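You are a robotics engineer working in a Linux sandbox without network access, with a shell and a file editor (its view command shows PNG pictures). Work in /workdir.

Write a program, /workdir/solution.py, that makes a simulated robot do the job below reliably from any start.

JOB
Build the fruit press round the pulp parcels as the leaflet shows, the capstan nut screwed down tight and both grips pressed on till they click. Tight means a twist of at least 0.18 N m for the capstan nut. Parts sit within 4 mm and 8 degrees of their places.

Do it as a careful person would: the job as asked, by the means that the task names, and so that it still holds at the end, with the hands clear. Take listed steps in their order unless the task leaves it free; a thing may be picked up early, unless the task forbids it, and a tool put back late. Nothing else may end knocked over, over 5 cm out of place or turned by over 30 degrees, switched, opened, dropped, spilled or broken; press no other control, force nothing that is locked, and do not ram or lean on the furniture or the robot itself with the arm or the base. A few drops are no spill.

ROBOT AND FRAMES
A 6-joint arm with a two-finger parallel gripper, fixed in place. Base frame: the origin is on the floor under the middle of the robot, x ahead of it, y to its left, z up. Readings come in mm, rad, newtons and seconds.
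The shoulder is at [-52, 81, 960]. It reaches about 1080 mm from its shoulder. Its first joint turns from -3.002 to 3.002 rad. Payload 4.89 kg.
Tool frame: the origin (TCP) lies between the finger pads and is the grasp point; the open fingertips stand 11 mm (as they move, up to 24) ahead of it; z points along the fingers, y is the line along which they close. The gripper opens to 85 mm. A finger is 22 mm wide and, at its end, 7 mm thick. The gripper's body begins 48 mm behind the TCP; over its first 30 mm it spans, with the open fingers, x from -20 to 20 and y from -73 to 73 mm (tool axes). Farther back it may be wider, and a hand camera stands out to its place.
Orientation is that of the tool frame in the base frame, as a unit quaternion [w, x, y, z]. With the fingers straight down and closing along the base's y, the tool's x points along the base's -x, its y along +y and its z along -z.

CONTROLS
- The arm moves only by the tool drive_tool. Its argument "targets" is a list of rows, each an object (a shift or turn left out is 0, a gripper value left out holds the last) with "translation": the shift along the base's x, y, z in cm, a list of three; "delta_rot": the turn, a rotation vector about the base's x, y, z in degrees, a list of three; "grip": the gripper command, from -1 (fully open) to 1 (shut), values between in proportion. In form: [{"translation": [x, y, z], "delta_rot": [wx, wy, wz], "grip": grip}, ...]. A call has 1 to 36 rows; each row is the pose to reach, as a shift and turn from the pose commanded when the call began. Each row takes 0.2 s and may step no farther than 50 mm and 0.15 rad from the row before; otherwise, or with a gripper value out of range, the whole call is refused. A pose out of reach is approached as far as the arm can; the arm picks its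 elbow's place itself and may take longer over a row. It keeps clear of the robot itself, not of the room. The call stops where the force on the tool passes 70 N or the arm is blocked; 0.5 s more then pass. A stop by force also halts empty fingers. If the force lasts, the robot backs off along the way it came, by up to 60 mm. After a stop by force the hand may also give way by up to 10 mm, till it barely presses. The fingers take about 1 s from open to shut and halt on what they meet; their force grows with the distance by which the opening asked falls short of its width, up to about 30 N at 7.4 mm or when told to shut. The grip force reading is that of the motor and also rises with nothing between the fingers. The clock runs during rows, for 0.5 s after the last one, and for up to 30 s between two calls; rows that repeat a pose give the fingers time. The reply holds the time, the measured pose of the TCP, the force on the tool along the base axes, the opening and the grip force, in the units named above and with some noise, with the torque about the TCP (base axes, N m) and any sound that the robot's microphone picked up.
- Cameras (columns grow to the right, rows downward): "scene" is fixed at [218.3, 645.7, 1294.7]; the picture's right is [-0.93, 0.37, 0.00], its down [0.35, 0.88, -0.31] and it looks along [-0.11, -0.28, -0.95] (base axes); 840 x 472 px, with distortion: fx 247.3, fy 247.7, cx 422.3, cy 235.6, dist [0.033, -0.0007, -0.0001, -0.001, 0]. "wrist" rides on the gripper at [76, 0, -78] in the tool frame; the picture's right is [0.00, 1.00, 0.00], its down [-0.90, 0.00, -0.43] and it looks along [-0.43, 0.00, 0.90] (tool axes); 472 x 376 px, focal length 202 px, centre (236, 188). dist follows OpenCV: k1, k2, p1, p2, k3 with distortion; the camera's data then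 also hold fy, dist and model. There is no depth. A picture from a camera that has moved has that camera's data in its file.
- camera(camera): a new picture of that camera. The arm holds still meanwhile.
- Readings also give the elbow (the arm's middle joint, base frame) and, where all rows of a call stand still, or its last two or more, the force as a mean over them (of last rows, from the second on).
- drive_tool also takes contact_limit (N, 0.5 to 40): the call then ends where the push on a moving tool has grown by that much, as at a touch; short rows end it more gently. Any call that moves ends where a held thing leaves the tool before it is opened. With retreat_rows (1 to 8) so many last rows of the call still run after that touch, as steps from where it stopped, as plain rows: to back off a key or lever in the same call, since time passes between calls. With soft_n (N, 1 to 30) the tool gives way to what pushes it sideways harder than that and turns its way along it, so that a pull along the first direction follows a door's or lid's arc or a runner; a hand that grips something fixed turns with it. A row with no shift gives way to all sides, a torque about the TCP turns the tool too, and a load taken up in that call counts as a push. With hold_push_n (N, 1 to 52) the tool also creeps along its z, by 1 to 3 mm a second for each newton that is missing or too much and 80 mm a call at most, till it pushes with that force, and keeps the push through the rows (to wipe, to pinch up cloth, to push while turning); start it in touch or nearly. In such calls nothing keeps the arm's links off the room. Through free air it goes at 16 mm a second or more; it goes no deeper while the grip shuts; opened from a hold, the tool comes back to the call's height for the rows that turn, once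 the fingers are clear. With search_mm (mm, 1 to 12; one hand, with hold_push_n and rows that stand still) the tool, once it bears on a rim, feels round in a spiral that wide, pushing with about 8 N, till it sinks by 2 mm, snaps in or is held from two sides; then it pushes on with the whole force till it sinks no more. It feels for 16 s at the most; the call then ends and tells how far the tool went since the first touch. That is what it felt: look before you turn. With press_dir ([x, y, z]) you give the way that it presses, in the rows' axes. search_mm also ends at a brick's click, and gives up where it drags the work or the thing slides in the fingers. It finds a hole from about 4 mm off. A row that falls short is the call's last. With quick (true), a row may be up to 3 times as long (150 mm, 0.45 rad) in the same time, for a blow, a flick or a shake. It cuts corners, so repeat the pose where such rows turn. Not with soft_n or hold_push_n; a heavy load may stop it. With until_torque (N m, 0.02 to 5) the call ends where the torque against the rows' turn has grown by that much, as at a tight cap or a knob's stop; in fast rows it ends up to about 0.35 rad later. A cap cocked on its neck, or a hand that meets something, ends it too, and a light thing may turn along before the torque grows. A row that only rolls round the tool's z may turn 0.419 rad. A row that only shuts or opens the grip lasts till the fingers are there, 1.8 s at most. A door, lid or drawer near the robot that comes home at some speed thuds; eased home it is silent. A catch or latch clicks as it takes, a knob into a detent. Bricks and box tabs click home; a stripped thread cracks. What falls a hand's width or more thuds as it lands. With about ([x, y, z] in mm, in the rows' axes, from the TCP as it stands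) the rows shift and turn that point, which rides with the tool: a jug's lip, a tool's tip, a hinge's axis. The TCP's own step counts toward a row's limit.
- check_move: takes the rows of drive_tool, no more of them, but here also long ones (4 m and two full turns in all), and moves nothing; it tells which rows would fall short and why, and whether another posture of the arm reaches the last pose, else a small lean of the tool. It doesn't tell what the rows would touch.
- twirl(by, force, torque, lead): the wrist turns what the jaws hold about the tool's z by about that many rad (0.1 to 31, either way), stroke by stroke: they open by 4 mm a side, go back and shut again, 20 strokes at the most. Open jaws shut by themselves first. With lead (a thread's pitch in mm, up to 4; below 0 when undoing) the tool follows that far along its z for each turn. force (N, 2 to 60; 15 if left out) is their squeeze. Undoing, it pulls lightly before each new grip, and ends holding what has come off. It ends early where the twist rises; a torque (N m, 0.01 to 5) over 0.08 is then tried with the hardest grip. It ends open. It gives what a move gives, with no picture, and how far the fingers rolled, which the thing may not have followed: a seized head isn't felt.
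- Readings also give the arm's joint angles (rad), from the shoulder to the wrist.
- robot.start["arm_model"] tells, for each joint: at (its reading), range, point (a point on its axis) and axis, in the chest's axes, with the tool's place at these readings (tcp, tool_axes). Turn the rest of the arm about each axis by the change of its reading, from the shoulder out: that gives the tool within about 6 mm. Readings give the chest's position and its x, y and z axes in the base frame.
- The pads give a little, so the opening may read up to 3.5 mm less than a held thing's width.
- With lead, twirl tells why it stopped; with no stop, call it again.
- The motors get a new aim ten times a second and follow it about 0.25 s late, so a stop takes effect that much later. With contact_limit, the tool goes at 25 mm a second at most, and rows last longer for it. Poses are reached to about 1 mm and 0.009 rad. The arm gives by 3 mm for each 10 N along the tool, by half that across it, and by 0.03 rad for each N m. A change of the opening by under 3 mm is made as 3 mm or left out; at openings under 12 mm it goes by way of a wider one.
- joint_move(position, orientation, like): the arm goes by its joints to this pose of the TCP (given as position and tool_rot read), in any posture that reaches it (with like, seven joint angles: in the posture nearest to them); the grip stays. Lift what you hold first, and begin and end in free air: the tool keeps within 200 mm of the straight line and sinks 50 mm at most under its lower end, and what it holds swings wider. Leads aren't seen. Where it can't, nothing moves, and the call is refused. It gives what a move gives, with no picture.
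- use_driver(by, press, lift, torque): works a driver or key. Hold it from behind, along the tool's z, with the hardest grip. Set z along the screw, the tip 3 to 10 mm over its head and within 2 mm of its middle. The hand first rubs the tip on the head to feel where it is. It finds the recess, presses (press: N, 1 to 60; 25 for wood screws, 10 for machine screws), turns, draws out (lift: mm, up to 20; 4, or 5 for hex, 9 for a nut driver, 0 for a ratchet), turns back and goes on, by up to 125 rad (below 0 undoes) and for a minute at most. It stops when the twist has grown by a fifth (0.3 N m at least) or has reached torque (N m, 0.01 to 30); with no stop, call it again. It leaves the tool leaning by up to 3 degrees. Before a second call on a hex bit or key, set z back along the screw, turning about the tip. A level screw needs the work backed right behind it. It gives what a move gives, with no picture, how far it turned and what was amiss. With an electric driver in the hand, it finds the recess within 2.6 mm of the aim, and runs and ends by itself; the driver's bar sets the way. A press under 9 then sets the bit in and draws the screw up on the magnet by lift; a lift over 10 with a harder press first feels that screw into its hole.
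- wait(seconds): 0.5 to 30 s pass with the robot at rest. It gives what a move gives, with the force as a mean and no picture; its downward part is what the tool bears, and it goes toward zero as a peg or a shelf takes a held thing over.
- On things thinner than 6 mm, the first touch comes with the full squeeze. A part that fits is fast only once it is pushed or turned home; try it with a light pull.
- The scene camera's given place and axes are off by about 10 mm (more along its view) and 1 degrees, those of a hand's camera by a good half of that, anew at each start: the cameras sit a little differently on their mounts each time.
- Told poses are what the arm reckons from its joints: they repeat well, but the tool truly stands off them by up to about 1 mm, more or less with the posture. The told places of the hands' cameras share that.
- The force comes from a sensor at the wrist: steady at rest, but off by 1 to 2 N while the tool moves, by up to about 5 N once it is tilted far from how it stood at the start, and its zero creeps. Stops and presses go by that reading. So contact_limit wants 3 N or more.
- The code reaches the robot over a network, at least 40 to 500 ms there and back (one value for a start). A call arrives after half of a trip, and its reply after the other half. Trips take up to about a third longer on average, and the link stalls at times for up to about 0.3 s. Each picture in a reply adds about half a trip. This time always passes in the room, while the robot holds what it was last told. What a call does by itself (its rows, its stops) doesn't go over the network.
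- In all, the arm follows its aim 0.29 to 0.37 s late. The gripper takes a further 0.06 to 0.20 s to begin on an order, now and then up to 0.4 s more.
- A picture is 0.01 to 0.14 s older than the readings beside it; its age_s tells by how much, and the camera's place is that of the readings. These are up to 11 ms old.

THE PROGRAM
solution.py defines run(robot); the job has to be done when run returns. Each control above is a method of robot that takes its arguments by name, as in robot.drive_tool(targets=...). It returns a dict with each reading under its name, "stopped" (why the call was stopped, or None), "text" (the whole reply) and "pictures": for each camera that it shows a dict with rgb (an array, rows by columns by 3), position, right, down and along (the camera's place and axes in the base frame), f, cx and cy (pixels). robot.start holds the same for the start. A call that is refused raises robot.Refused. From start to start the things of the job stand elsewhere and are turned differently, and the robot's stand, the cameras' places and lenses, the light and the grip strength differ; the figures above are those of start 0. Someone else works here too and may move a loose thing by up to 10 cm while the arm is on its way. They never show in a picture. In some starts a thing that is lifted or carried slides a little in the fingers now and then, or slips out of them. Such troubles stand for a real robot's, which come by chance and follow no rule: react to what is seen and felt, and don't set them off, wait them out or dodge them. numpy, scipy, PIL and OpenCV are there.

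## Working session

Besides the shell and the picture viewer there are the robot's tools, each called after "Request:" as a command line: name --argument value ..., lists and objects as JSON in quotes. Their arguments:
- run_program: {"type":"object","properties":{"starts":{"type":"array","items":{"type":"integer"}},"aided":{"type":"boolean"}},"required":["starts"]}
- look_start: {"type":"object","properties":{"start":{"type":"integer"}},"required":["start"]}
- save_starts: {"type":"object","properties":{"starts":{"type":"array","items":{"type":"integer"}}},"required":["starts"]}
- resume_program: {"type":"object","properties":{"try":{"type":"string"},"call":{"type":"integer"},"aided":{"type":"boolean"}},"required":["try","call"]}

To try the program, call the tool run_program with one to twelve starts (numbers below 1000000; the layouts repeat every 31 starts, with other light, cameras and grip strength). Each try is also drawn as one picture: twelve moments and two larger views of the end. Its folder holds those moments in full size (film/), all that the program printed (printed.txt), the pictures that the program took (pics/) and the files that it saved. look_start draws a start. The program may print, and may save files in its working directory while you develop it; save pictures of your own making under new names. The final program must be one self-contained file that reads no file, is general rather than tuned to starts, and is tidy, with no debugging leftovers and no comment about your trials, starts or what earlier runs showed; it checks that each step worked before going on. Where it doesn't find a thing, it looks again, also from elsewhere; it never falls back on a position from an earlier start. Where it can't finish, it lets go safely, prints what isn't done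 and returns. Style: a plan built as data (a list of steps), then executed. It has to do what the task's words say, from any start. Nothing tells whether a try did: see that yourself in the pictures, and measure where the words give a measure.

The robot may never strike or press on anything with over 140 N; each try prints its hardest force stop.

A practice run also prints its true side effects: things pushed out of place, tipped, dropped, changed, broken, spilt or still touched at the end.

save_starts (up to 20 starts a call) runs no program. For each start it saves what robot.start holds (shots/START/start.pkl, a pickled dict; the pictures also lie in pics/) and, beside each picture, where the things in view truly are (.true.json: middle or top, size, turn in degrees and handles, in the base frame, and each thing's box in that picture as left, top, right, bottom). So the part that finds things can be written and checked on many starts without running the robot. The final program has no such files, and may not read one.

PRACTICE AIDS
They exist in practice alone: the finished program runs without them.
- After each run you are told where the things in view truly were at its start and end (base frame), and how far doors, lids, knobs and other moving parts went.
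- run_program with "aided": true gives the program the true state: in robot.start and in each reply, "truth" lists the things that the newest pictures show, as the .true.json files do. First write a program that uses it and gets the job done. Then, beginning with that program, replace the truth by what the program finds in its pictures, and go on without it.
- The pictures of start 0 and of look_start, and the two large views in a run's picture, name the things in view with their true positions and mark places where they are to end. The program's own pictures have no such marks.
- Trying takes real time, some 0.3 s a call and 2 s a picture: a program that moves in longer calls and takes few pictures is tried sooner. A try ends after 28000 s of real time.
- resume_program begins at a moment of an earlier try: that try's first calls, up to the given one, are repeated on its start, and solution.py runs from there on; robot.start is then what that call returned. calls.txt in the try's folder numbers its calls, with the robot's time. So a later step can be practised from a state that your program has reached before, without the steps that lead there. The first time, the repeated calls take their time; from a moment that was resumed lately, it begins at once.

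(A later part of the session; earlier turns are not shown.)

```bash
cd /workdir && cat src/f_plan.py src/g_scene.py
```

```text
# ---------------------------------------------------------------- grasps and free room

def along(*offsets):
    return [(shift(x=x), 0.04 * abs(x)) for x in offsets]


# Where a part can be held: its width there, the lowest and highest level for the pads, and the places with their costs.
HOLDS = {
    "disc": (24.8, 9.0, 36.0, along(0)),
    "parcel": (41.0, 30.0, 58.0, along(0, 12, -12, 24, -24, 27, -27)),
    "half": (10.0, 66.0, 85.0, [(shift(y=-40) @ turn(z=STAVE * k * DEG) @ shift(y=64.3), 1.5 * k * k) for k in range(-2, 3)]),
    "staple": (7.2, 37.5, 50.0, along(0)),
    "board": (16.2, 14.0, 30.0, along(0, 12, -12, 24, -24)),
    "block": (24.0, 9.0, 24.0, along(0, 12, -12, 25, -25, 30, -30)),
    "plate": (31.8, 7.7, 18.0, along(0)),
    "nut": (29.4, 12.7, 28.0, along(0)),
    "grip": (23.4, 3.0, 18.0, [(inverse(LYING["grip"]) @ shift(y=-8) @ turn(z=np.pi / 2), 0.0)]),
}
TILTS = (0, 14, -14, 28, -28, 38, -38, 46, -46, 55, -55)
PICK_PLAY, RELEASE_PLAY = 15.0, 8.0
LIFTS = (0, 12, 28, 50, 80, 120)


@lru_cache(maxsize=None)
def grasps_of(kind):
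    """Pairs of a tool pose in the part's frame and its cost."""
    width, low, top, places = HOLDS[kind]
    tip = hand_solids(width)[0][:, 2].max()
    grasps = []
    for tilt in TILTS:
        pose = hand_pose((0, 0, 0), 0.0, tilt * DEG)
        pad = apply(pose, [(x, 0, tip - z) for x in range(-11, 12, 2) for z in range(0, 39, 2)])
        lift = (low + 5 if kind == "half" and abs(tilt) > 30 else low) - pad[:, 2].min()
        touching = pad[pad[:, 2] + lift <= top, 0]
        pose = shift(-(touching.min() + touching.max()) / 2, 0, lift) @ pose
        sides = (0,) if kind in SYMMETRY and kind not in LYING else (0, np.pi)
        grasps += [(place @ turn(z=side) @ pose, cost + abs(tilt) / 25 + 0.3 * (tilt < 0))
                   for place, cost in places for side in sides]
    return grasps


def alike(kind, pose):
    """The poses in which the part looks just the same."""
    count = SYMMETRY.get(kind, 1)
    return [pose @ turn(z=2 * np.pi * k / count) for k in range(count)]


class Bulk:
    """Convex solids in the tool frame, packed for quick distance checks."""

    def __init__(self, solids):
        faces = [faces_of(solid) for solid in solids]
        self.starts = np.cumsum([0] + [len(some) for some in faces[:-1]])
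        self.faces, self.corners = np.vstack(faces), np.vstack(solids)

    def distances(self, points):
        return np.maximum.reduceat(points @ self.faces[:, :3].T + self.faces[:, 3], self.starts, 1).min(0)


@lru_cache(maxsize=None)
def hand_bulk(opening):
    return Bulk(hand_solids(opening))


def awkwardness(tool):
    """A cost for the arm's posture at this tool pose, infinite where it can't work there."""
    posture = Posture(tool)
    if not posture.possible or abs(posture.roll) > ROLL_LIMIT - 0.15 or tool[2, 2] > 0.01:
        return np.inf
    slack = min(posture.slack, Posture(raised(tool, 45)).slack)
    if slack < 6:
        return np.inf
    out, aside, _ = turn(z=-bearing(tool[:3, 3]))[:3, :3] @ tool[:3, 2]
    return max(0, 30 - slack) / 15 + 4 * max(0, tool[2, 2] + 0.5) + 3 * max(0, -out) + abs(aside) + abs(posture.roll) / 8


class Room:
    """The free room above the table, over the area that the parts are spread on."""

    def __init__(self, table, area, things):
        self.table, self.area = table, area
        self.clouds = [apply(thing.pose, thing.shape.skin) for thing in things]
        self.lows, self.highs = (np.array([pick(cloud, 0) for cloud in self.clouds]) for pick in (np.min, np.max))
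        self.coarse = np.vstack([cloud[::9] for cloud in self.clouds])

    def gaps(self, tool, bulk):
        """How far each of the bulk's solids stays from the things."""
        corners = apply(tool, bulk.corners)
        low, high = corners.min(0) - 16, corners.max(0) + 16
        near = [self.clouds[i] for i in np.flatnonzero(((self.highs > low) & (self.lows < high)).all(1))]
        points = np.vstack(near + [high])
        points = apply(inverse(tool), points[((points >= low) & (points <= high)).all(1)])
        within = ((points > bulk.corners.min(0) - 16) & (points < bulk.corners.max(0) + 16)).all(1)
        return bulk.distances(np.vstack([points[within], (0, 0, 1000)]))

    def arm_is_clear(self, tool):
        posture = Posture(tool)
        for start, end, radius in posture.links:
            share = np.clip((self.coarse - start) @ (end - start) / ((end - start) @ (end - start)), 0, 1)
            if (min(norm(self.coarse - start - share[:, None] * (end - start)).min(),
                    start[2] - self.table, end[2] - self.table) < radius + 14
                    or depth_outside([self.area], start[None, :2])[0] > 215):
                return False
        return True

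    def crowding(self, tool, opening, least=2.0):
        """A cost for how near the hand comes to things at this pose and above it, infinite where it is too near."""
        bulk = hand_bulk(round(opening))
        corners = apply(tool, bulk.corners)
        heights = corners[:, 2] - self.table
        if heights.min() < least or heights[bulk.corners[:, 2] < -45].min() < 8 or not self.arm_is_clear(tool):
            return np.inf
        gaps = np.inf
        for lift in LIFTS:
            gaps = np.minimum(gaps, self.gaps(raised(tool, lift), bulk))
            if gaps[:2].min() < least or gaps[2:].min() < 2 * least:
                return np.inf
        return (np.maximum(0, 12 - gaps) ** 2).sum() / 36

    def easiest(self, poses, grasp, opening, bound=np.inf, least=2.0):
        """The cost and the part's pose among these at which the grasp is the easiest."""
        ranked = [(awkwardness(pose @ grasp), pose) for pose in poses if abs((pose @ grasp)[2, 1]) < 0.12]
        best = (bound, None)
        for cost, pose in sorted(ranked, key=lambda entry: entry[0]):
            if cost < best[0]:
                cost += self.crowding(pose @ grasp, opening, least)
                best = (cost, pose) if cost < best[0] else best
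        return best if best[1] is not None else (np.inf, None)

    def route(self, start, goal, bulk):
        """Poses on the lowest clear way from start to goal: up, across and down."""
        for level in (105, 145, 185, 230, 290):
            ends = [within_reach(raised(pose, max(0, self.table + level - apply(pose, bulk.corners)[:, 2].min())))
                    for pose in (start, goal)]
            if all(self.gaps(pose, bulk).min() > 14 for pose in [ends[0]] + path(*ends, 25)):
                break
        return ends + [goal]

    def free_spots(self, kind, footprint, shunned=np.zeros((0, 2))):
        """Poses for a part on the free table top within the footprint, the roomiest first."""
        tree = cKDTree(np.vstack([self.coarse[:, :2], shunned]))
        spots = np.array([polar(angle, radius, 0)[:2] for radius in range(500, 860, 15)
                          for angle in np.arange(-np.pi, np.pi, 15 / radius)])
        spots = spots[depth_outside([footprint], spots) < 0]
        taken, poses = [], []
        for spot in spots[np.argsort(-np.minimum(tree.query(spots)[0], 35 - depth_outside([footprint], spots)))]:
            if len(taken) < 14 and all(norm(spot - other) > 40 for other in taken):
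                taken.append(spot)
                for yaw in np.arange(0, 360, 20) * DEG:
                    pose = shift(*spot, self.table) @ turn(z=yaw) @ LYING.get(kind, np.eye(4))
                    outline = apply(pose, SHAPES[kind].points)[:, :2]
                    room = tree.query(outline)[0].min()
                    if room > 14 and depth_outside([footprint], outline).max() < 0:
                        poses.append((room, pose))
        return [pose for _, pose in sorted(poses, key=lambda entry: -entry[0])]


Transfer = namedtuple("Transfer", "cost thing grasp source target opening", defaults=(np.inf,) + (None,) * 5)


def sources_for(thing, grasp, skew):
    """The part's poses to grasp it by; with a skew, the closing fingers first turn it by that much."""
    pivots = [(shift(*apply(pose @ grasp, (0, 0, 14))), pose) for pose in alike(thing.kind, thing.pose)]
    return [pivot @ turn(z=angle) @ inverse(pivot) @ pose for pivot, pose in pivots for angle in {skew, -skew}]


def best_transfer(room, thing, targets, grasps, skew=0.0):
    """The easiest way to move a part to one of the target poses with a single grasp."""
    width, best = HOLDS[thing.kind][0], Transfer()
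    opening = min(85.0, width + PICK_PLAY + 75 * np.tan(skew))
    for grasp, cost in sorted(grasps, key=lambda entry: entry[1]):
        taking, source = room.easiest(sources_for(thing, grasp, skew), grasp, opening, best.cost - cost)
        if source is not None:
            leaving, target = room.easiest(targets or [source], grasp, width + RELEASE_PLAY, best.cost - cost - taking)
            if target is not None:
                best = Transfer(cost + taking + leaving, thing, grasp, source, target, opening)
    return best


def best_detour(room, thing, spots, targets=(), grasps=()):
    """The easiest way to move a part to one of the spots, from where it can go on to one of the targets, if any."""
    kind, width, ways = thing.kind, HOLDS[thing.kind][0], []
    onward = [entry for entry in grasps if room.easiest(targets, entry[0], width + RELEASE_PLAY)[1] is not None]
    for skew in np.array([0, 12, 24, 34, 42] if onward or not targets else []) * DEG:
        first = [entry for entry in grasps_of(kind) if best_transfer(room, thing, None, [entry], skew).thing]
        for spot in spots if first else ():
            there = best_transfer(room, thing, alike(kind, spot), first, skew)
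            rest = best_transfer(room, Thing(kind, spot), targets, onward).cost if there.thing and targets else 0
            if there.cost + rest < np.inf:
                ways.append(there._replace(cost=there.cost + rest + 20 * skew))
            if len(ways) == 6:
                break
        if ways:
            break
    return cheapest(ways)


def cheapest(ways):
    return min(ways, key=lambda way: way.cost, default=Transfer())


# ---------------------------------------------------------------- what the robot knows of the table

LOOSE_KINDS = ["disc", "rack", "plate", "nut"] + 2 * ["parcel", "half", "board", "block", "grip"]
TABLE_GUESS = 740.0
# The middle of the pads in the tool frame, and the same with z along the camera's line of sight.
PADS = shift(z=14.0)
SIGHT = PADS @ turn(y=-40 * DEG)


class Scene:
    """The press, the loose parts and the obstacles, kept up to date from the wrist camera."""

    def __init__(self, arm):
        self.arm, self.finder = arm, None
        self.press, self.loose, self.obstacles = [], [], []
        self.held, self.hold = None, None
        self.area = self.footprint = None

    @property
    def axis(self):
        """The pan's pose, which is the frame of the whole press."""
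        return self.press[0].pose

    def things(self, without=None):
        return [thing for thing in self.press + self.loose + self.obstacles if thing not in (without, self.held)]

    def room(self, without=None):
        return Room(self.finder.table, self.area, self.things(without))

    def bulk(self, opening):
        if self.held is None:
            return hand_bulk(round(opening))
        return Bulk(hand_solids(opening) + [apply(self.hold, self.held.shape.corners)])

    def go(self, goal, opening=None):
        """Travels clear of everything to the goal."""
        way = self.room().route(self.arm.aim, goal, self.bulk(max(self.arm.opening, opening or 0)))
        if opening is not None and opening > self.arm.opening + 3:
            self.arm.move(way.pop(0))
        self.arm.move(*way, opening=opening, step=45.0 if self.held is None else 32.0)

    def overlook(self, point, aside=0.0, near=250.0):
        """Takes a picture of the point from above."""
        room, bulk = self.room(), self.bulk(85.0)
        for distance, elevation, yaw in itertools.product((near, near + 70, near + 150), (68, 55, 45), (0, 30, -30, 70, -70)):
            pose = self.arm.aimed_at(point, bearing(point) + aside + yaw * DEG, elevation * DEG, distance)
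            if Posture(pose).possible and room.gaps(pose, bulk).min() > 15 and room.arm_is_clear(pose):
                self.go(pose, None if self.held else 85.0)
                return self.arm.look()
        return self.overlook(point + (SHOULDER - point) * (0.06, 0.06, 0), aside, near)

    # The press

    def spot_pan(self):
        """Looks round until the pan shows; gives its rough pose."""
        ahead = bearing(self.arm.tool[:3, 3])
        for aside in np.array([0, -35, 35, -70, 70]) * DEG:
            self.arm.move(hand_pose(polar(ahead + aside, 520, 1150), ahead + aside, 10 * DEG), opening=85.0)
            view = self.arm.look()
            self.finder = Finder(TABLE_GUESS, table_tint(view))
            for spot in self.finder.likely_spots([view], "pan", polar(ahead + aside, 700, 0), 600, 2):
                if abs(wrap(bearing(spot) - ahead - aside)) < 40 * DEG:
                    self.arm.move(within_reach(self.arm.aimed_at(spot, bearing(spot), 72 * DEG, 370)))
                    view = self.arm.look()
                    self.finder = Finder(TABLE_GUESS, table_tint(view))
                    for pan in self.finder.find([view], "pan", spot, 150, 1):
                        return pan.pose
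        raise Trouble("the pan was not found")

    def measure_pan(self, rough):
        """Looks at the pan from all round, which also tells how the camera sits; gives the pictures."""
        centre, views = rough[:3, 3] + 86 * UP, []
        for yaw, elevation, distance in ((0, 45, 290), (-80, 62, 260), (-160, 75, 260), (0, 88, 260), (140, 72, 260), (70, 58, 260)):
            self.arm.move(within_reach(self.arm.aimed_at(centre, bearing(centre) + yaw * DEG, elevation * DEG, distance)))
            views.append(self.arm.look())

        def calibrate(kind, pose, error, reaches):
            def scene(x):
                return [(view, view.told @ error @ twist(x[:6]), SHAPES[kind], nudged(pose, *x[6:]), ()) for view in views]
            x, agreement, _ = fit_edges(scene, (6, 6, 6, 0.01, 0.01, 0.01, 10, 10, 4, 0.05), reaches)
            return nudged(pose, *x[6:]), error @ twist(x[:6]), agreement

        pose, error, _ = calibrate("bowl", rough, np.eye(4), (18, 15, 12, 10, 8, 6, 4, 3, 2))
        self.finder = Finder(pose[2, 3], np.median([table_tint(view) for view in views], 0))
        spout = apply(pose, [prism(arc(radius, -90, 267, 120), 57) for radius in (106, 112, 118)])
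        redness = self.finder.at_points(views, "pan", spout).mean(0)
        pose = pose @ turn(z=3 * DEG * sum(np.roll(redness, k) for k in range(-2, 3)).argmax())
        pose, self.arm.mount_error, agreement = calibrate("pan", pose, error, (6, 4, 3, 2, 1.5, 1.5))
        if agreement < 0.5:
            raise Trouble("the pan could not be measured")
        self.finder.table, self.press = pose[2, 3], [Thing("pan", pose)]
        return views

    def refit_press(self, view):
        """Corrects the press's pose from a picture; tells whether it is still about there."""
        load = [(self.held.shape, view.tool @ self.hold)] if self.held else []

        def scene(x):
            change = nudged(self.axis, *x) @ inverse(self.axis)
            placed = [(thing.shape, change @ thing.pose) for thing in self.press]
            return [(view, view.camera, *entry, [other for other in placed if other is not entry] + load) for entry in placed]

        x, agreement, _ = fit_edges(scene, (1.5, 1.5, 0.4, 0.015), (4, 2.5, 1.5))
        if agreement > 0.3:
            self.move_press(nudged(self.axis, *x))
        return agreement > 0.3

    def move_press(self, pose):
        change = pose @ inverse(self.axis)
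        for thing in self.press:
            thing.pose = change @ thing.pose

    def refit_on_press(self, view, thing, starts=None, spread=(2.0, 2.0, 1.5, 0.04)):
        """Measures a part on the press; tells how well it fits the picture."""
        others = screens(self.things(thing))
        pose, agreement, _ = max((refine([view], thing.kind, start, spread, (6, 4, 2.5, 1.5), others)
                                  for start in starts or [thing.pose]), key=lambda fit: fit[1])
        if agreement > 0.35:
            thing.pose = pose
        return agreement

    def refit_nut(self, view, nut):
        """Finds how the nut is turned and how high it stands on the spindle."""
        starts = [self.axis @ shift(z=nut.pose[2, 3] - self.axis[2, 3]) @ turn(z=yaw * DEG) for yaw in range(0, 180, 9)]
        return self.refit_on_press(view, nut, starts, (0.7, 0.7, 3.0, 0.15)) > 0.35

    # The loose parts

    def survey_views(self, rings):
        ahead, views = bearing(self.axis[:3, 3]), []
        for radius, tilt, angles in rings:
            for angle in ahead + np.array(angles) * DEG:
                pose = within_reach(hand_pose(polar(angle, radius, self.finder.table + 295), angle, tilt * DEG))
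                self.go(pose, 85.0)
                views.append(self.arm.look())
        return views

    def take_stock(self, pan_views):
        """Finds the leaflet and all loose parts."""
        self.area = faces_of(arc(1200))
        views = self.survey_views(((640, -8, (38, 19, 0, -19, -38)), (860, -2, (-38, -19, 0, 19, 38))))
        self.finder.find_top(views, self.axis[:3, 3])
        leaflet = self.finder.find_leaflet(views + pan_views, self.axis)
        self.obstacles = [leaflet] if leaflet else []
        found = self.pick_out(views, LOOSE_KINDS)
        if sum(thing.score > 0.8 for thing in found) < len(LOOSE_KINDS):
            views += self.survey_views(((750, 0, (48, 28, 9, -9, -28, -45)), (540, -14, (-35, 0, 35))))
            found = self.pick_out(views, LOOSE_KINDS)
        self.loose = [thing for thing in found if thing.kind != "rack"]
        for rack in [thing for thing in found if thing.kind == "rack"]:
            self.obstacles.append(Thing("holder", rack.pose))
            self.loose += [Thing("staple", rack.pose @ seat) for seat in RACK_SEATS]
        outlines = [apply(thing.pose, thing.shape.corners) for thing in found] + [apply(self.axis, ring(85, 0))]
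        self.footprint = faces_of(np.vstack(outlines)[:, :2])
        self.area = faces_of(np.array([thing.middle for thing in found + self.press] + [SHOULDER])[:, :2])

    def pick_out(self, views, wanted, centre=None, span=700, without=None):
        centre = self.axis[:3, 3] if centre is None else centre
        candidates = [thing for kind in sorted(set(wanted)) for thing in self.finder.find(views, kind, centre, span)]
        return choose(candidates, wanted, self.things(without))

    def recheck(self, view, thing):
        """Fits a loose part to a new picture; tells whether it is still about there."""
        others = screens(other for other in self.things(thing) if gap(other.pose, thing.pose) < 260)
        starts = [thing.pose @ change for change in [np.eye(4)] + LOOKALIKES.get(thing.kind, [])]
        pose, agreement, _ = max((refine([view], thing.kind, start, (5, 5, 0.5, 0.1), (8, 5, 3, 2, 1.5), others) for start in starts),
                                 key=lambda fit: fit[1])
        if agreement > 0.45:
            thing.pose = pose
        return agreement > 0.45

    def watch_neighbours(self, view, thing):
        """Follows up the parts round this one that are plainly no longer where they were."""
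        for other in self.loose:
            if other is not thing and other.kind != "staple" and gap(other.pose, thing.pose) < 230:
                if self.finder.best_views([view], other.kind, other.middle) and self.finder.contrast(view, other.kind, other.pose) < 0.2:
                    for seen in self.pick_out([view], [other.kind], other.middle, 130, other):
                        other.pose = seen.pose if seen.score > 0.85 else other.pose

    def seek(self, kind, lost=None):
        """Looks for a part round the place where it was lost, then all over the table."""
        if lost in self.loose:
            self.loose.remove(lost)
        for attempt in range(4) if lost else range(2, 4):
            if attempt < 2:
                point = np.array([*lost.middle[:2], self.finder.table])
                found = self.pick_out([self.overlook(point, 50 * DEG * attempt, 300)], [kind], point, 200)
            else:
                rings = ((640, -8, (38, 13, -13, -38)), (860, -2, (-38, -13, 13, 38))), ((750, 0, (48, 24, 0, -24, -45)),)
                found = self.pick_out(self.survey_views(rings[attempt - 2]), [kind])
            if found and found[0].score > 0.75:
                self.loose.append(found[0])
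                return
        raise Trouble(f"a {kind} was not found")

    # The part in the hand

    def refit_held(self, view):
        """Measures how the part sits in the fingers; tells whether it is there."""
        swivel = 0.08 if self.held.kind == "grip" else 0.03

        def fit(hold, reaches, depth=3.0, pitch=0.1):
            def moved(x):
                return SIGHT @ twist(x) @ inverse(SIGHT) @ hold
            x, agreement, _ = fit_edges(lambda x: [(view, view.camera, self.held.shape, view.tool @ moved(x), ())],
                                        (3, 0.6, depth, swivel, pitch, swivel), reaches)
            return agreement, moved(x), x

        agreement, hold, x = fit(self.hold, (7, 5, 3, 2, 1.5))
        if agreement < 0.55:
            down = -view.tool[2, :3]
            changes = [shift(*drop * down) @ turn(y=pitch * DEG) for drop in (0, 7) for pitch in (0, 9, -9, 20, -20, 33, -33)]
            changes += [turn(*yaw * DEG * down) for yaw in (10, -10, 20, -20, 30, -30, 40, -40)]
            fits = [fit(PADS @ change @ inverse(PADS) @ self.hold, (14, 10, 7, 5, 3, 2, 1.5)) for change in changes]
            agreement, hold, _ = max([(agreement, hold, x)] + fits, key=lambda entry: entry[0])
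        elif (np.abs(x[[0, 2, 4]]) < (1.5, 2.5, 0.05)).all():
            # It has not slid, so the grasp tells its distance and pitch better than the picture does.
            _, hold, _ = fit(self.hold, (4, 3, 2, 1.5), 0.35, 0.008)
        if agreement > 0.4:
            self.hold = hold
        return agreement > 0.4
```

```bash
cd /workdir && cat src/h_job.py src/z_debug.py
```

```text
# ---------------------------------------------------------------- the job

def both_sides(pose):
    return [pose, turn(z=np.pi) @ pose]


# A part's places in the frame of the part that carries it, the stations on its way down as (outward, upward)
# offsets, and the height over its place under which it counts as having gone in.
Seat = namedtuple("Seat", "carrier places stations entered")
SEATS = {
    "disc": Seat("pan", [shift(z=FLOOR)], [(0, 163), (0, 0)], 8.0),
    "parcel": Seat("pan", both_sides(shift(0, 35.3, FLOOR + 3.5)), [(5, 66), (2, 7), (0, 0)], 6.0),
    "half": Seat("pan", both_sides(shift(0, 40, FLOOR)), [(3, 93), (1.5, 14), (0.6, 0)], 2.5),
    "staple": Seat("pan", both_sides(shift(EYE_X, 0, FLOOR + EYE_TOP - PRONG) @ turn(z=np.pi / 2)), [(0, 36), (0, 0)], 9.0),
    "board": Seat("pan", both_sides(shift(0, 29.5, 117.6)), [(9, 32), (0, 29), (0, 0)], 4.0),
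    "block": Seat("pan", both_sides(shift(24, 0, 147.4) @ turn(z=np.pi / 2)), [(1, 30), (0, 0)], 3.5),
    "plate": Seat("pan", [shift(z=171.7)], [(0, 48), (0, 0)], 6.0),
    "nut": Seat("pan", [shift(z=189.9)], [(0, 30), (0, 0)], 15.5),
    "grip": Seat("nut", both_sides(shift(PIN_X, 0, ARM_TOP)), [(0, 22), (0, 0)], 5.0),
}
TOUCH, FIRM = 6.0, 13.0
NUDGES = [(0, 0), (0, 0), (0, 0)] + [tuple(point) for point in arc(1.8, 0, 300, 6)]
PITCH, TIGHT = 2.0, 0.32
GRIP_PUSHES = (14, 22, 31, 41, 52)


def lowest(tool, opening):
    """The height of the fingertips."""
    return apply(tool, hand_solids(opening)[0])[:, 2].min()


class Job:
    """The steps of building the press."""

    def __init__(self, robot):
        self.arm = Arm(robot)
        self.scene = Scene(self.arm)
        self.move, self.failed = None, []

    def look_round(self):
        self.scene.take_stock(self.scene.measure_pan(self.scene.spot_pan()))

    def on_press(self, kind):
        return [thing for thing in self.scene.press if thing.kind == kind]

    def free_places(self, kind):
        places = [self.on_press(SEATS[kind].carrier)[0].pose @ place for place in SEATS[kind].places]
        return [place for place in places if all(gap(thing.pose, place) > 15 for thing in self.on_press(kind))]

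    def choose_move(self, kind):
        """The next move towards fitting a part of this kind, and whether it ends on the press."""
        scene = self.scene
        if not any(thing.kind == kind for thing in scene.loose):
            scene.seek(kind)
        rooms = [(thing, scene.room(thing)) for thing in scene.loose if thing.kind == kind]
        places = sorted(self.free_places(kind), key=lambda place: -distance_out(place[:3, 3]))
        targets = [pose for place in places[:1 if kind == "grip" else 2] for pose in alike(kind, place)]
        grasps = [(grasp, cost + 2.5 * sum(grasp is other for other in self.failed))
                  for grasp, cost in grasps_of(kind) if kind != "nut" or grasp[2, 2] < -0.999]
        move = cheapest(best_transfer(room, thing, targets, grasps) for thing, room in rooms)
        if move.thing:
            return move, True
        move = cheapest(best_detour(room, thing, room.free_spots(kind, scene.footprint), targets, grasps) for thing, room in rooms)
        wanted = rooms[0][0]
        in_front = polar(bearing(wanted.middle), distance_out(wanted.middle) - 70, 0)[:2]
        shunned = np.vstack([in_front + arc(radius) for radius in (30, 60, 90, 120, 150)])
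        for other in sorted(scene.loose, key=lambda other: norm(other.middle[:2] - in_front))[:4]:
            if not move.thing and other is not wanted and other.kind != "staple":
                room = scene.room(other)
                move = best_detour(room, other, room.free_spots(other.kind, scene.footprint, shunned))
        if not move.thing:
            raise Trouble(f"there is no way to take hold of the {kind}")
        return move, False

    # Handling

    def take(self, move):
        """Picks a part up."""
        arm, scene, thing = self.arm, self.scene, move.thing
        planned, approach = thing.pose, inverse(thing.pose) @ move.source @ move.grasp
        tool = planned @ approach
        hover = thing.top + 22 - lowest(tool, move.opening)
        wide = scene.room(thing).gaps(raised(tool, hover), hand_bulk(85)).min() > 10
        scene.go(within_reach(raised(tool, hover)), 85.0 if wide else move.opening)
        view = arm.look()
        if not scene.recheck(view, thing):
            scene.seek(thing.kind, thing)
            raise Setback(f"the {thing.kind} was not where it had been")
        scene.watch_neighbours(view, thing)
        tool = thing.pose @ approach
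        if (gap(thing.pose, planned) > 7 or abs(wrap(heading(thing.pose) - heading(planned))) > 0.15
                or scene.room(thing).crowding(tool, move.opening, 1.2) == np.inf):
            raise Setback(f"the {thing.kind} needs another grasp")
        arm.move(within_reach(raised(tool, hover - 8)), opening=move.opening)
        if arm.feel(tool, TOUCH, slow_end=0):
            raise Setback(f"the hand met something on its way down to the {thing.kind}")
        arm.set_opening(0.0)
        if not HOLDS[thing.kind][0] - 4.5 < arm.opening < move.opening - 9:
            arm.set_opening(move.opening)
            self.failed.append(move.grasp)
            raise Setback(f"the fingers missed the {thing.kind}")
        scene.held, scene.hold, self.move = thing, inverse(move.grasp), move._replace(source=arm.aim @ inverse(move.grasp))
        arm.move(within_reach(raised(arm.aim, 25)), step=6.0)
        self.check_hold()

    def check_hold(self):
        """Measures how the part sits in the hand; gives the picture."""
        view = self.arm.look()
        if self.arm.opening < HOLDS[self.scene.held.kind][0] - 5 or not self.scene.refit_held(view):
            raise Setback(f"the {self.scene.held.kind} has slipped")
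        return view

    def rise(self, level):
        """Goes straight up till the fingertips are at this level."""
        lack = level - lowest(self.arm.aim, self.arm.opening)
        if lack > 0:
            self.arm.move(within_reach(raised(self.arm.aim, lack)), step=10.0)

    def let_go(self):
        """Opens the fingers a little and rises clear of the part."""
        arm, scene = self.arm, self.scene
        thing, scene.held = scene.held, None
        thing.pose = arm.tool @ scene.hold
        arm.set_opening(max(arm.opening, HOLDS[thing.kind][0]) + RELEASE_PLAY)
        self.rise(thing.top + 25)
        return thing

    def put_down(self, spot):
        """Sets the part in the hand on the table, at this spot if the hand can get there."""
        arm, scene = self.arm, self.scene
        kind, room = scene.held.kind, scene.room()
        for place in itertools.chain([spot], room.free_spots(kind, scene.footprint)):
            spot = room.easiest(alike(kind, place), inverse(scene.hold), arm.opening + RELEASE_PLAY, least=0.5)[1]
            if spot is not None:
                break
        else:
            raise Setback(f"there is no room to put the {kind} down")
        scene.go(raised(spot, 25) @ inverse(scene.hold))
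        self.check_hold()
        arm.move(raised(spot, 14) @ inverse(scene.hold))
        arm.feel(raised(spot, -3) @ inverse(scene.hold), TOUCH, slow_end=10)
        self.let_go().pose = spot

    def recover(self):
        """Gets back to an empty hand in free air; a part that is still held goes back where it was taken from."""
        arm, scene = self.arm, self.scene
        arm.rest()
        if scene.held and arm.opening > 3:
            self.failed.append(self.move.grasp)
            taken_at = self.move.source @ self.move.grasp
            scene.go(within_reach(raised(taken_at, 45)))
            arm.feel(raised(taken_at, -2), TOUCH, slow_end=12)
            thing = self.let_go()
            scene.seek(thing.kind, thing)
        elif scene.held:
            thing, scene.held = scene.held, None
            thing.pose = arm.tool @ scene.hold
            self.rise(thing.top + 25)
            scene.seek(thing.kind, thing)
        else:
            self.rise(scene.finder.table + 105)

    # Fitting

    def lower_into(self, place):
        """Brings the part in the hand down into its place on the press; gives that place in the press's frame."""
        arm, scene = self.arm, self.scene
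        kind, local = scene.held.kind, inverse(scene.axis) @ place
        _, _, stations, entered = SEATS[kind]
        width = HOLDS[kind][0]

        def tool_at(outward, upward, nudge=(0, 0)):
            spot = scene.axis @ local
            out = (spot - scene.axis)[:2, 3] / max(1.0, gap(spot, scene.axis))
            return shift(*outward * out + nudge, upward) @ spot @ inverse(scene.hold)

        def height():
            return (arm.tool @ scene.hold - scene.axis @ local)[2, 3]

        scene.go(tool_at(stations[0][0], stations[0][1] + 8))
        for attempt, nudge in enumerate(NUDGES):
            scene.refit_press(self.check_hold())
            room = scene.room()
            if room.crowding(tool_at(0, 0), width + RELEASE_PLAY, 0.3) == np.inf:
                _, place = room.easiest(alike(kind, scene.axis @ local), inverse(scene.hold), width + RELEASE_PLAY, least=1.0)
                if place is None:
                    raise Setback(f"the {kind} has turned too far in the fingers")
                local = inverse(scene.axis) @ place
                scene.go(tool_at(stations[0][0], stations[0][1] + 8))
                continue
            arm.move(tool_at(*stations[0], nudge))
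            if not any(arm.feel(tool_at(*station, nudge), TOUCH, slow_end=0) for station in stations[1:-1]):
                arm.feel(tool_at(stations[-1][0], -3, nudge), TOUCH, slow_start=12 if len(stations) == 2 else 6, slow_end=8)
            if height() > entered and attempt in (1, 4):
                arm.press_down(FIRM, search_mm=3)
            if height() > (entered if kind == "nut" else 2.5):
                arm.feel(raised(arm.aim, -4 - height()), FIRM, slow_start=6, slow_end=8)
            if arm.opening < width - 5:
                raise Setback(f"the {kind} has slipped")
            if height() < entered:
                return local
            arm.move(raised(arm.aim, stations[0][1] + 3 - height()), step=10.0)
        raise Setback(f"the {kind} does not go into its place")

    def bring(self, kind):
        """Fetches a part and lowers it into its place, which it gives in the press's frame; the part is still held."""
        setbacks = []
        for _ in range(14):
            try:
                move, final = self.choose_move(kind)
                self.take(move)
                if final:
                    return self.lower_into(move.target)
                self.put_down(move.target)
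            except Setback as setback:
                setbacks.append(str(setback))
                self.recover()
        raise Trouble(f"the {kind} could not be fitted: " + "; ".join(sorted(set(setbacks))))

    def leave(self, local):
        """Leaves the part in the hand at its place on the press."""
        thing = self.let_go()
        thing.pose = self.scene.axis @ local
        self.scene.loose.remove(thing)
        self.scene.press.append(thing)
        return thing

    def sits_right(self, thing, local):
        """Looks from up to three sides whether the part sits at its place."""
        scene = self.scene
        for aside in np.array([0, 65, -65]) * DEG:
            view = scene.overlook(thing.middle, aside, 230)
            scene.refit_press(view)
            place = scene.axis @ local
            agreement = scene.refit_on_press(view, thing, [place])
            if agreement < 0.55:
                agreement = scene.refit_on_press(view, thing, [raised(place, up) for up in (0, 5, 10, 16)], (4, 4, 3, 0.1))
            turned = 0 if SYMMETRY.get(thing.kind) == ROUND else wrap(heading(thing.pose) - heading(place))
            if agreement > 0.45 and norm((thing.pose - place)[:3, 3]) < 3.2 and abs(turned) < 6.5 * DEG:
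                return True
        return False

    def fit(self, kind):
        """Puts a part in its place on the press."""
        for _ in range(4):
            local = self.bring(kind)
            thing = self.leave(local)
            if self.sits_right(thing, local):
                return
            self.scene.press.remove(thing)
            self.scene.loose.append(thing)
        raise Trouble(f"the {kind} does not stay in its place")

    def hub_grasp(self, nut):
        """The easiest tool pose on the nut's hub with the fingers across its arms."""
        return min((pose @ grasps_of("nut")[0][0] for pose in alike("nut", nut.pose)), key=awkwardness)

    def screw_down_nut(self):
        arm, scene = self.arm, self.scene
        seat = self.bring("nut")[2, 3] + scene.axis[2, 3]
        nut, scene.held = scene.held, None
        nut.pose = arm.tool @ scene.hold
        over_nut = (arm.tool - nut.pose)[2, 3]
        scene.loose.remove(nut)
        scene.press.append(nut)
        for _ in range(9):
            level = arm.tool[2, 3]
            tight = arm.twirl(by=19, lead=PITCH, torque=TIGHT)
            nut.pose = raised(nut.pose, arm.tool[2, 3] - level)
            seen = scene.refit_nut(arm.look(), nut)
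            if tight and (nut.pose[2, 3] - seat < 3 or not seen):
                break
            if tight:
                arm.twirl(by=-5, lead=-PITCH)
            elif seen:
                arm.move(raised(arm.aim, min(0, nut.pose[2, 3] + over_nut + 1 - arm.aim[2, 3])))
        else:
            self.rise(nut.top + 25)
            raise Trouble("the nut does not come down tight on the plate")
        self.rise(nut.top + 25)
        view = scene.overlook(nut.middle, near=200)
        scene.refit_press(view)
        scene.refit_nut(view, nut)

    def press_on_grip(self):
        """Sets a grip on a pin and presses on its top till it clicks."""
        arm, scene = self.arm, self.scene
        clicks = arm.clicks
        grip = self.leave(self.bring("grip"))
        top = np.array([*grip.pose[:2, 3], grip.top])
        tool = hand_pose(top - lowest(FINGERS_DOWN, 0.0) * UP, bearing(top))
        scene.go(raised(tool, 22), 85.0)
        view = arm.look()
        scene.refit_press(view)
        scene.refit_on_press(view, grip)
        tool[:2, 3] = grip.pose[:2, 3]
        arm.set_opening(0.0)
        arm.move(raised(tool, 12))
        arm.feel(raised(tool, -4), TOUCH, slow_end=10)
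        for force in GRIP_PUSHES:
            if arm.clicks == clicks:
                arm.press_down(force)
        self.rise(grip.top + 25)
        if arm.clicks == clicks:
            raise Trouble("the grip did not click")

    def check_nut(self):
        """Twists the nut once more, in case the work on the grips has loosened it."""
        arm, scene = self.arm, self.scene
        nut = self.on_press("nut")[0]
        tool = self.hub_grasp(nut)
        scene.go(raised(tool, 65), HOLDS["nut"][0] + PICK_PLAY)
        scene.refit_press(arm.look())
        tool = raised(self.hub_grasp(nut), 1)
        arm.move(raised(tool, 30))
        arm.feel(tool, TOUCH, slow_end=0)
        arm.set_opening(0.0)
        tight = not arm.follow([arm.aim @ turn(z=0.015 * (row + 1)) for row in range(36)], until_torque=TIGHT)
        arm.set_opening(HOLDS["nut"][0] + RELEASE_PLAY)
        self.rise(nut.top + 60)
        if not tight:
            raise Trouble("the nut has come loose")


PLAN = [
    ("find the pan and the parts", Job.look_round),
    ("drain disc over the spindle", Job.fit, "disc"),
    ("first pulp parcel", Job.fit, "parcel"),
    ("second pulp parcel", Job.fit, "parcel"),
    ("first basket half", Job.fit, "half"),
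    ("second basket half", Job.fit, "half"),
    ("first locking staple", Job.fit, "staple"),
    ("second locking staple", Job.fit, "staple"),
    ("first pressing board", Job.fit, "board"),
    ("second pressing board", Job.fit, "board"),
    ("first pressing block", Job.fit, "block"),
    ("second pressing block", Job.fit, "block"),
    ("pressure plate", Job.fit, "plate"),
    ("capstan nut screwed down tight", Job.screw_down_nut),
    ("first grip pressed on", Job.press_on_grip),
    ("second grip pressed on", Job.press_on_grip),
    ("check that the nut is still tight", Job.check_nut),
]


def run(robot):
    job = Job(robot)
    for number, (_, action, *arguments) in enumerate(PLAN):
        try:
            action(job, *arguments)
        except (Trouble, robot.Refused) as trouble:
            print("Stopped:", trouble)
            print("Not done:", "; ".join(step[0] for step in PLAN[number:]))
            return
    print("The press is built.")


# ---- practice only
import os, pickle, sys, time
np.set_printoptions(suppress=True, linewidth=200, precision=1)
_D = dict(n=0, calls=0, robot=None, log=None, clock=0, truth=None, step=0, job=None)
def _log(*a):
    if _D['log'] is None: _D['log'] = open('log.txt', 'w')
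    print('[%d %.0fs]' % (_D['calls'], _D['clock']), *a, file=_D['log'], flush=True)
class _R:
    def __init__(s, r): s.r = r; s.start = r.start; s.Refused = r.Refused
    def __getattr__(s, name):
        def call(**k):
            o = getattr(s.r, name)(**k); _D['calls'] += 1; _D['clock'] = o.get('clock', _D['clock'])
            _D['F'] = o['wrist_force'][2] if 'wrist_force' in o else _D.get('F')
            if o.get('truth'): _D['truth'] = o['truth']
            known = ('clock', 'position', 'tool_rot', 'wrist_force', 'ft_torque', 'opening', 'grasp_force', 'joint', 'elbow', 'chest', 'truth', 'taken')
            extra = [l for l in o['text'].split('\n') if not l.startswith(known)]
            if name != 'camera' and (extra or o['stopped'] or name != 'drive_tool' or len(k) > 1 or len(k['targets']) == 1):
                _log(' ', name, {a: b for a, b in k.items() if a != 'targets'}, 'z', o.get('position', [0] * 3)[2] if 'left the tool' not in o['text'] else o['position'], 'F', o.get('wrist_force'), 'T', o.get('ft_torque'), 'op', o.get('opening'), o.get('grasp_force'), '|'.join(extra)[:260].replace("the commanded pose now lies on the row's line as far as the tool got", ''))
            return o
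        return call
def _draw(entries, tag):
    ims = []
    for v in list({id(e[0]): e[0] for e in entries}.values())[:1]:
        im = cv2.resize(v.rgb[..., ::-1], None, fx=2, fy=2, interpolation=cv2.INTER_CUBIC)
        for w, cam, S, T, others in entries:
            if w is v:
                for q in v.project(apply(T, S.points[v.visible(S, T, others)])) * 2 + .5: im[int(q[1]):int(q[1]) + 2, int(q[0]):int(q[0]) + 2] = (0, 255, 0)
        ims.append(im)
    os.makedirs('dbg', exist_ok=True); cv2.imwrite('dbg/%03d_%s.jpg' % (_D['calls'], tag), ims[0], [1, 92])
_fit = fit_edges
def fit_edges(scene, spread, reaches):
    x, a, n = _fit(scene, spread, reaches); _D['last'] = (scene, x, a, n); _D['best'] = max(_D.get('best', 0), a); _D['fits'] = _D.get('fits', 0) + 1; return x, a, n
def _six(T): return '%s %s' % (T[:3, 3].round(1), (rotvec(T) / DEG).round(1))
def _wrap(cls, name, after):
    f = getattr(cls, name)
    def g(*a, **k):
        pre = after(None, None, *a, **k); r = f(*a, **k); after(r, [pre], *a, **k); return r
    setattr(cls, name, g)
def _held(r, pre, s, view):
    if pre is None: _D['best'] = _D['fits'] = 0; return s.hold
    _log('held', s.held.kind, r, _six(inverse(PADS) @ s.hold @ inverse(pre[0]) @ PADS), 'ag %.2f n %d fits %d' % (_D['best'], _D['last'][3], _D['fits']), 'op', s.arm.opening, 'Fz', _D.get('F')); _draw([(view, view.camera, s.held.shape, view.tool @ s.hold, ())], 'held')
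def _press(r, pre, s, view):
    if pre is None: return s.axis
    sc, x, a, n = _D['last']; _log('press', (x * [1, 1, 1, 57.3]).round(1), 'ag %.2f n %d' % (a, n)); _draw(sc(0 * x), 'press')
def _on(r, pre, s, view, thing, *a):
    if pre is None: return thing.pose
    _log('onpress', thing.kind, 'ag %.2f n %d' % (r, _D['last'][3]), _six(inverse(s.axis) @ thing.pose), 'moved', (thing.pose - pre[0])[:3, 3].round(1)); _draw([(view, view.camera, thing.shape, thing.pose, screens(s.things(thing)))], 'on')
_wrap(Scene, 'refit_on_press', _on)
def _init(s, *a): Exception.__init__(s, *a); _log('!!!!!', type(s).__name__, *a)
Trouble.__init__ = _init
def _low(r, pre, s, place):
    if pre is None: return inverse(s.scene.axis) @ place
    _log('lowered', s.scene.held.kind, (s.arm.tool @ s.scene.hold - s.scene.axis @ r)[:3, 3].round(1))
_wrap(Job, 'lower_into', _low)
def _re(r, pre, s, view, thing):
    if pre is None: return thing.pose
    _log('recheck', thing.kind, r, _six(inverse(pre[0]) @ thing.pose), 'ag %.2f' % refine([view], thing.kind, thing.pose, (1, 1, .1, .01), (1.5,))[1], 'at', thing.middle.round()); _draw([(view, view.camera, thing.shape, thing.pose, ())], 'recheck')
def _mv(r, pre, s, kind):
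    if pre is None: return time.process_time()
    m = r[0]; T = m.source @ m.grasp
    _log('move', m.thing.kind, r[1], 'cost %.1f tilt %.0f cam %s op %.0f at' % (m.cost, np.arccos(-T[2, 2]) / DEG, 'low' if T[2, 0] < 1e-6 else 'high', m.opening), m.thing.middle.round(), 'r %.0f cpu %.1f' % (distance_out(m.thing.middle), time.process_time() - pre[0]))
def _stock(r, pre, s, *a):
    if pre is None: return time.process_time()
    _log('pan', _six(s.axis), 'mount', _six(s.arm.mount_error), 'stock', *['%s %.2f' % (t.kind, t.score) for t in s.loose + s.obstacles], 'cpu %.0f' % (time.process_time() - pre[0]))
def _say(name):
    def f(r, pre, s, *a, **k):
        if pre is not None: _log(name, *[x for x in a if isinstance(x, (str, float, int))], '->', r if isinstance(r, (bool, float, int, type(None), np.bool_)) else '')
    return f
_wrap(Scene, 'refit_held', _held); _wrap(Scene, 'refit_press', _press); _wrap(Scene, 'recheck', _re); _wrap(Job, 'choose_move', _mv); _wrap(Scene, 'take_stock', _stock)
for _c, _n in ((Scene, 'seek'), (Job, 'recover'), (Job, 'put_down'), (Job, 'sits_right')): _wrap(_c, _n, _say(_n))
_look = Arm.look; _VM = {}
def _look2(s):
    v = _look(s); sc = _D['job'].scene if _D['job'] else None
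    _VM[_D['calls']] = dict(tool=v.tool, opening=v.opening, hold=sc and sc.hold, held=sc and sc.held and sc.held.kind, things=sc and {k: [(t.kind, t.pose) for t in getattr(sc, k)] for k in ('press', 'loose', 'obstacles')})
    pickle.dump(_VM, open('views.pkl', 'wb')); return v
Arm.look = _look2
def _state(job):
    s = job.scene; f = lambda L: [(t.kind, t.pose) for t in L]
    return dict(press=f(s.press), loose=f(s.loose), obstacles=f(s.obstacles), area=s.area, footprint=s.footprint, table=s.finder.table, tint=s.finder.tint, top=s.finder.top, mounts=job.arm.mounts, err=job.arm.mount_error, aim=job.arm.aim)
def _restore(job, d):
    s = job.scene; s.area, s.footprint, s.finder = d['area'], d['footprint'], Finder(d['table'], d['tint'])
    s.finder.top = d['top']
    for k in ('press', 'loose', 'obstacles'): setattr(s, k, [Thing(*t) for t in d[k]])
    job.arm.mounts, job.arm.mount_error, job.arm.aim, job.arm.doubt = d['mounts'], d['err'], d['aim'], .2
_run = run
def run(robot):
    global PLAN
    R = _R(robot); t0 = time.time(); first = 0
    def stepper(i, name, action):
        def f(job, *a):
            _D['job'] = job
            if RESUME and i == RESUME['step']: _restore(job, RESUME)
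            _log('=====', i, name, 'real %.0f cpu %.0f' % (time.time() - t0, time.process_time())); action(job, *a)
            R.wait(seconds=0.5); os.makedirs('state', exist_ok=True); pickle.dump(dict(_state(job), step=i + 1, call=_D['calls']), open('state/%02d.pkl' % (i + 1), 'wb'))
        return f
    PLAN = [(n, stepper(i, n, f), *a) for i, (n, f, *a) in enumerate(PLAN)][RESUME['step'] if RESUME else 0:STOP]
    if RESUME:
        _D['calls'] = RESUME['call']; R.start = dict(robot.start, pictures=robot.camera(camera='wrist')['pictures']); _D['calls'] += 1
    _run(R); _log('end real %.0f cpu %.0f' % (time.time() - t0, time.process_time()))
```

```bash
cd /workdir && for s in 3 8 10 12 13 14 15 17 18 19 20 21; do W=190 ./lg 024_start$s\$ 2>/dev/null >/dev/null; echo "--- $s"; grep -h '!!!\|left the tool\|seek\|search_mm\|sits_right.*False\|thud\|end real' runs/024_start$s/log.txt | sed -E "s/drive_tool//; s/the force on the tool changed.*//; s/mean force.*//; s/ +/ /g; s/F \[.*op /op /" | cut -c1-210; done
```

```text
--- 3
[222 411s] {} z [487.5, -558.3, 1068.4] op 0.0 31.5 heard: thud|stopped in row 13: the held thing left the tool; the commanded pose is now the measured one
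[222 411s] !!!!! Setback the arm was stopped: stopped in row 13: the held thing left the tool; the commanded pose is now the measured one
[227 418s] seek board -> None
[392 859s] end real 1307 cpu 44
--- 8
[305 857s] {'hold_push_n': 13.0, 'press_dir': [0, 0, -1], 'search_mm': 3} z 977.6 op 23.7 30.5 
[363 979s] end real 1383 cpu 41
--- 10
[131 273s] {} z [746.6, 456.1, 1067.0] op 0.0 22.8 heard: thud|stopped in row 14: the held thing left the tool; the commanded pose is now the measured one
[131 273s] !!!!! Setback the arm was stopped: stopped in row 14: the held thing left the tool; the commanded pose is now the measured one
[164 328s] !!!!! Trouble a half was not found
[164 328s] end real 380 cpu 31
--- 12
[107 233s] {} z [541.4, 519.5, 861.9] op 0.0 30.5 stopped in row 5: the held thing left the tool; the commanded pose is now the measured one
[107 233s] !!!!! Setback the arm was stopped: stopped in row 5: the held thing left the tool; the commanded pose is now the measured one
[112 240s] seek half -> None
[277 581s] {} z [738.0, -76.6, 1006.4] op 0.0 27.6 heard: thud|stopped in row 18: the held thing left the tool; the commanded pose is now the measured one
[277 581s] !!!!! Setback the arm was stopped: stopped in row 18: the held thing left the tool; the commanded pose is now the measured one
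[310 637s] !!!!! Trouble a nut was not found
[310 637s] end real 725 cpu 39
--- 13
[44 80s] !!!!! Setback the disc has slipped
[52 92s] seek disc -> None
[177 342s] {'hold_push_n': 13.0, 'press_dir': [0, 0, -1], 'search_mm': 3} z 937.3 op 8.0 24.9 
[193 378s] {'hold_push_n': 13.0, 'press_dir': [0, 0, -1], 'search_mm': 3} z 934.5 op 8.0 24.8 
[208 404s] sits_right -> False
[249 477s] {'hold_push_n': 13.0, 'press_dir': [0, 0, -1], 'search_mm': 3} z 897.2 op 16.0 25.2 
[258 493s] sits_right -> False
[266 506s] {} z [513.8, -164.7, 919.7] op 0.0 19.1 stopped in row 4: the held thing left the tool; the commanded pose is now the measured one
[266 506s] !!!!! Setback the arm was stopped: stopped in row 4: the held thing left the tool; the commanded pose is now the measured one
[271 512s] seek board -> None
[279 523s] {} z [551.1, -147.4, 948.7] op 0.0 20.2 heard: thud|stopped in row 5: the held thing left the tool; the commanded pose is now the measured one
[279 523s] !!!!! Setback the arm was stopped: stopped in row 5: the held thing left the tool; the commanded pose is now the measured one
[284 528s] seek board -> None
[324 604s] {} z [670.1, 275.5, 1009.4] op 0.0 19.7 heard: thud|stopped in row 13: the held thing left the tool; the commanded pose is now the measured one
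[324 604s] !!!!! Setback the arm was stopped: stopped in row 13: the held thing left the tool; the commanded pose is now the measured one
[329 610s] seek board -> None
[344 634s] !!!!! Setback the board has turned too far in the fingers
[352 649s] seek board -> None
[371 683s] {'hold_push_n': 13.0, 'press_dir': [0, 0, -1], 'search_mm': 3} z 901.6 op 16.0 24.9 
[394 736s] {'hold_push_n': 13.0, 'press_dir': [0, 0, -1], 'search_mm': 3} z 929.7 op 23.9 24.4 
[410 777s] {'hold_push_n': 13.0, 'press_dir': [0, 0, -1], 'search_mm': 3} z 927.2 op 24.3 24.8 
[420 793s] sits_right -> False
[437 830s] {'hold_push_n': 13.0, 'press_dir': [0, 0, -1], 'search_mm': 3} z 927.1 op 23.9 24.6 
[453 870s] {'hold_push_n': 13.0, 'press_dir': [0, 0, -1], 'search_mm': 3} z 926.8 op 23.9 24.6 
[475 905s] !!!!! Setback the block does not go into its place
[483 922s] seek block -> None
[504 961s] sits_right -> False
[506 965s] !!!!! Setback the block needs another grasp
[524 1000s] {'hold_push_n': 13.0, 'press_dir': [0, 0, -1], 'search_mm': 3} z 927.1 op 23.9 24.6 
[563 1054s] !!!!! Trouble a block was not found
[563 1054s] end real 1695 cpu 66
--- 14
[89 195s] !!!!! Setback the parcel needs another grasp
[99 215s] {} z [780.1, 432.2, 901.5] op 19.2 0.9 stopped in row 10: the held thing left the tool; the commanded pose is now the measured one
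[99 215s] !!!!! Setback the arm was stopped: stopped in row 10: the held thing left the tool; the commanded pose is now the measured one
[104 222s] seek parcel -> None
[108 230s] seek parcel -> None
[108 230s] !!!!! Setback the parcel was not where it had been
[113 240s] seek parcel -> None
[113 240s] !!!!! Setback the parcel was not where it had been
[118 250s] seek parcel -> None
[118 250s] !!!!! Setback the parcel was not where it had been
[123 260s] seek parcel -> None
[123 260s] !!!!! Setback the parcel was not where it had been
[128 269s] seek parcel -> None
[128 269s] !!!!! Setback the parcel was not where it had been
[133 279s] seek parcel -> None
[133 279s] !!!!! Setback the parcel was not where it had been
[138 289s] seek parcel -> None
[138 289s] !!!!! Setback the parcel was not where it had been
[143 299s] seek parcel -> None
[143 299s] !!!!! Setback the parcel was not where it had been
[148 309s] seek parcel -> None
[148 309s] !!!!! Setback the parcel was not where it had been
[153 319s] seek parcel -> None
[153 319s] !!!!! Setback the parcel was not where it had been
[158 329s] seek parcel -> None
[158 329s] !!!!! Setback the parcel was not where it had been
[159 331s] !!!!! Trouble the parcel could not be fitted: the arm was stopped: stopped in row 10: the held thing left the tool; the commanded pose is now the measured one; the parcel needs another grasp; the par
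[159 331s] end real 350 cpu 34
--- 15
[77 146s] !!!!! Setback the hand met something on its way down to the parcel
[83 155s] !!!!! Setback the hand met something on its way down to the parcel
[92 169s] !!!!! Setback the parcel has slipped
[100 183s] seek parcel -> None
[246 450s] {} z [904.6, -53.4, 1003.7] op 0.0 26.9 heard: thud|stopped in row 10: the held thing left the tool; the commanded pose is now the measured one
[246 450s] !!!!! Setback the arm was stopped: stopped in row 10: the held thing left the tool; the commanded pose is now the measured one
[251 456s] seek block -> None
[384 846s] end real 1237 cpu 45
--- 17
[346 903s] end real 1303 cpu 41
--- 18
[323 758s] {'hold_push_n': 13.0, 'press_dir': [0, 0, -1], 'search_mm': 3} z 971.0 op 23.5 26.9 
[343 788s] end real 1169 cpu 37
--- 19
[213 410s] seek board -> None
[361 829s] end real 1225 cpu 54
--- 20
[346 797s] end real 1236 cpu 42
--- 21
[254 492s] {} z [585.5, 508.3, 795.8] op 0.0 3.9 stopped in row 5: the held thing left the tool; the commanded pose is now the measured one
[254 492s] !!!!! Setback the arm was stopped: stopped in row 5: the held thing left the tool; the commanded pose is now the measured one
[259 497s] seek plate -> None
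[355 816s] end real 1195 cpu 42
```

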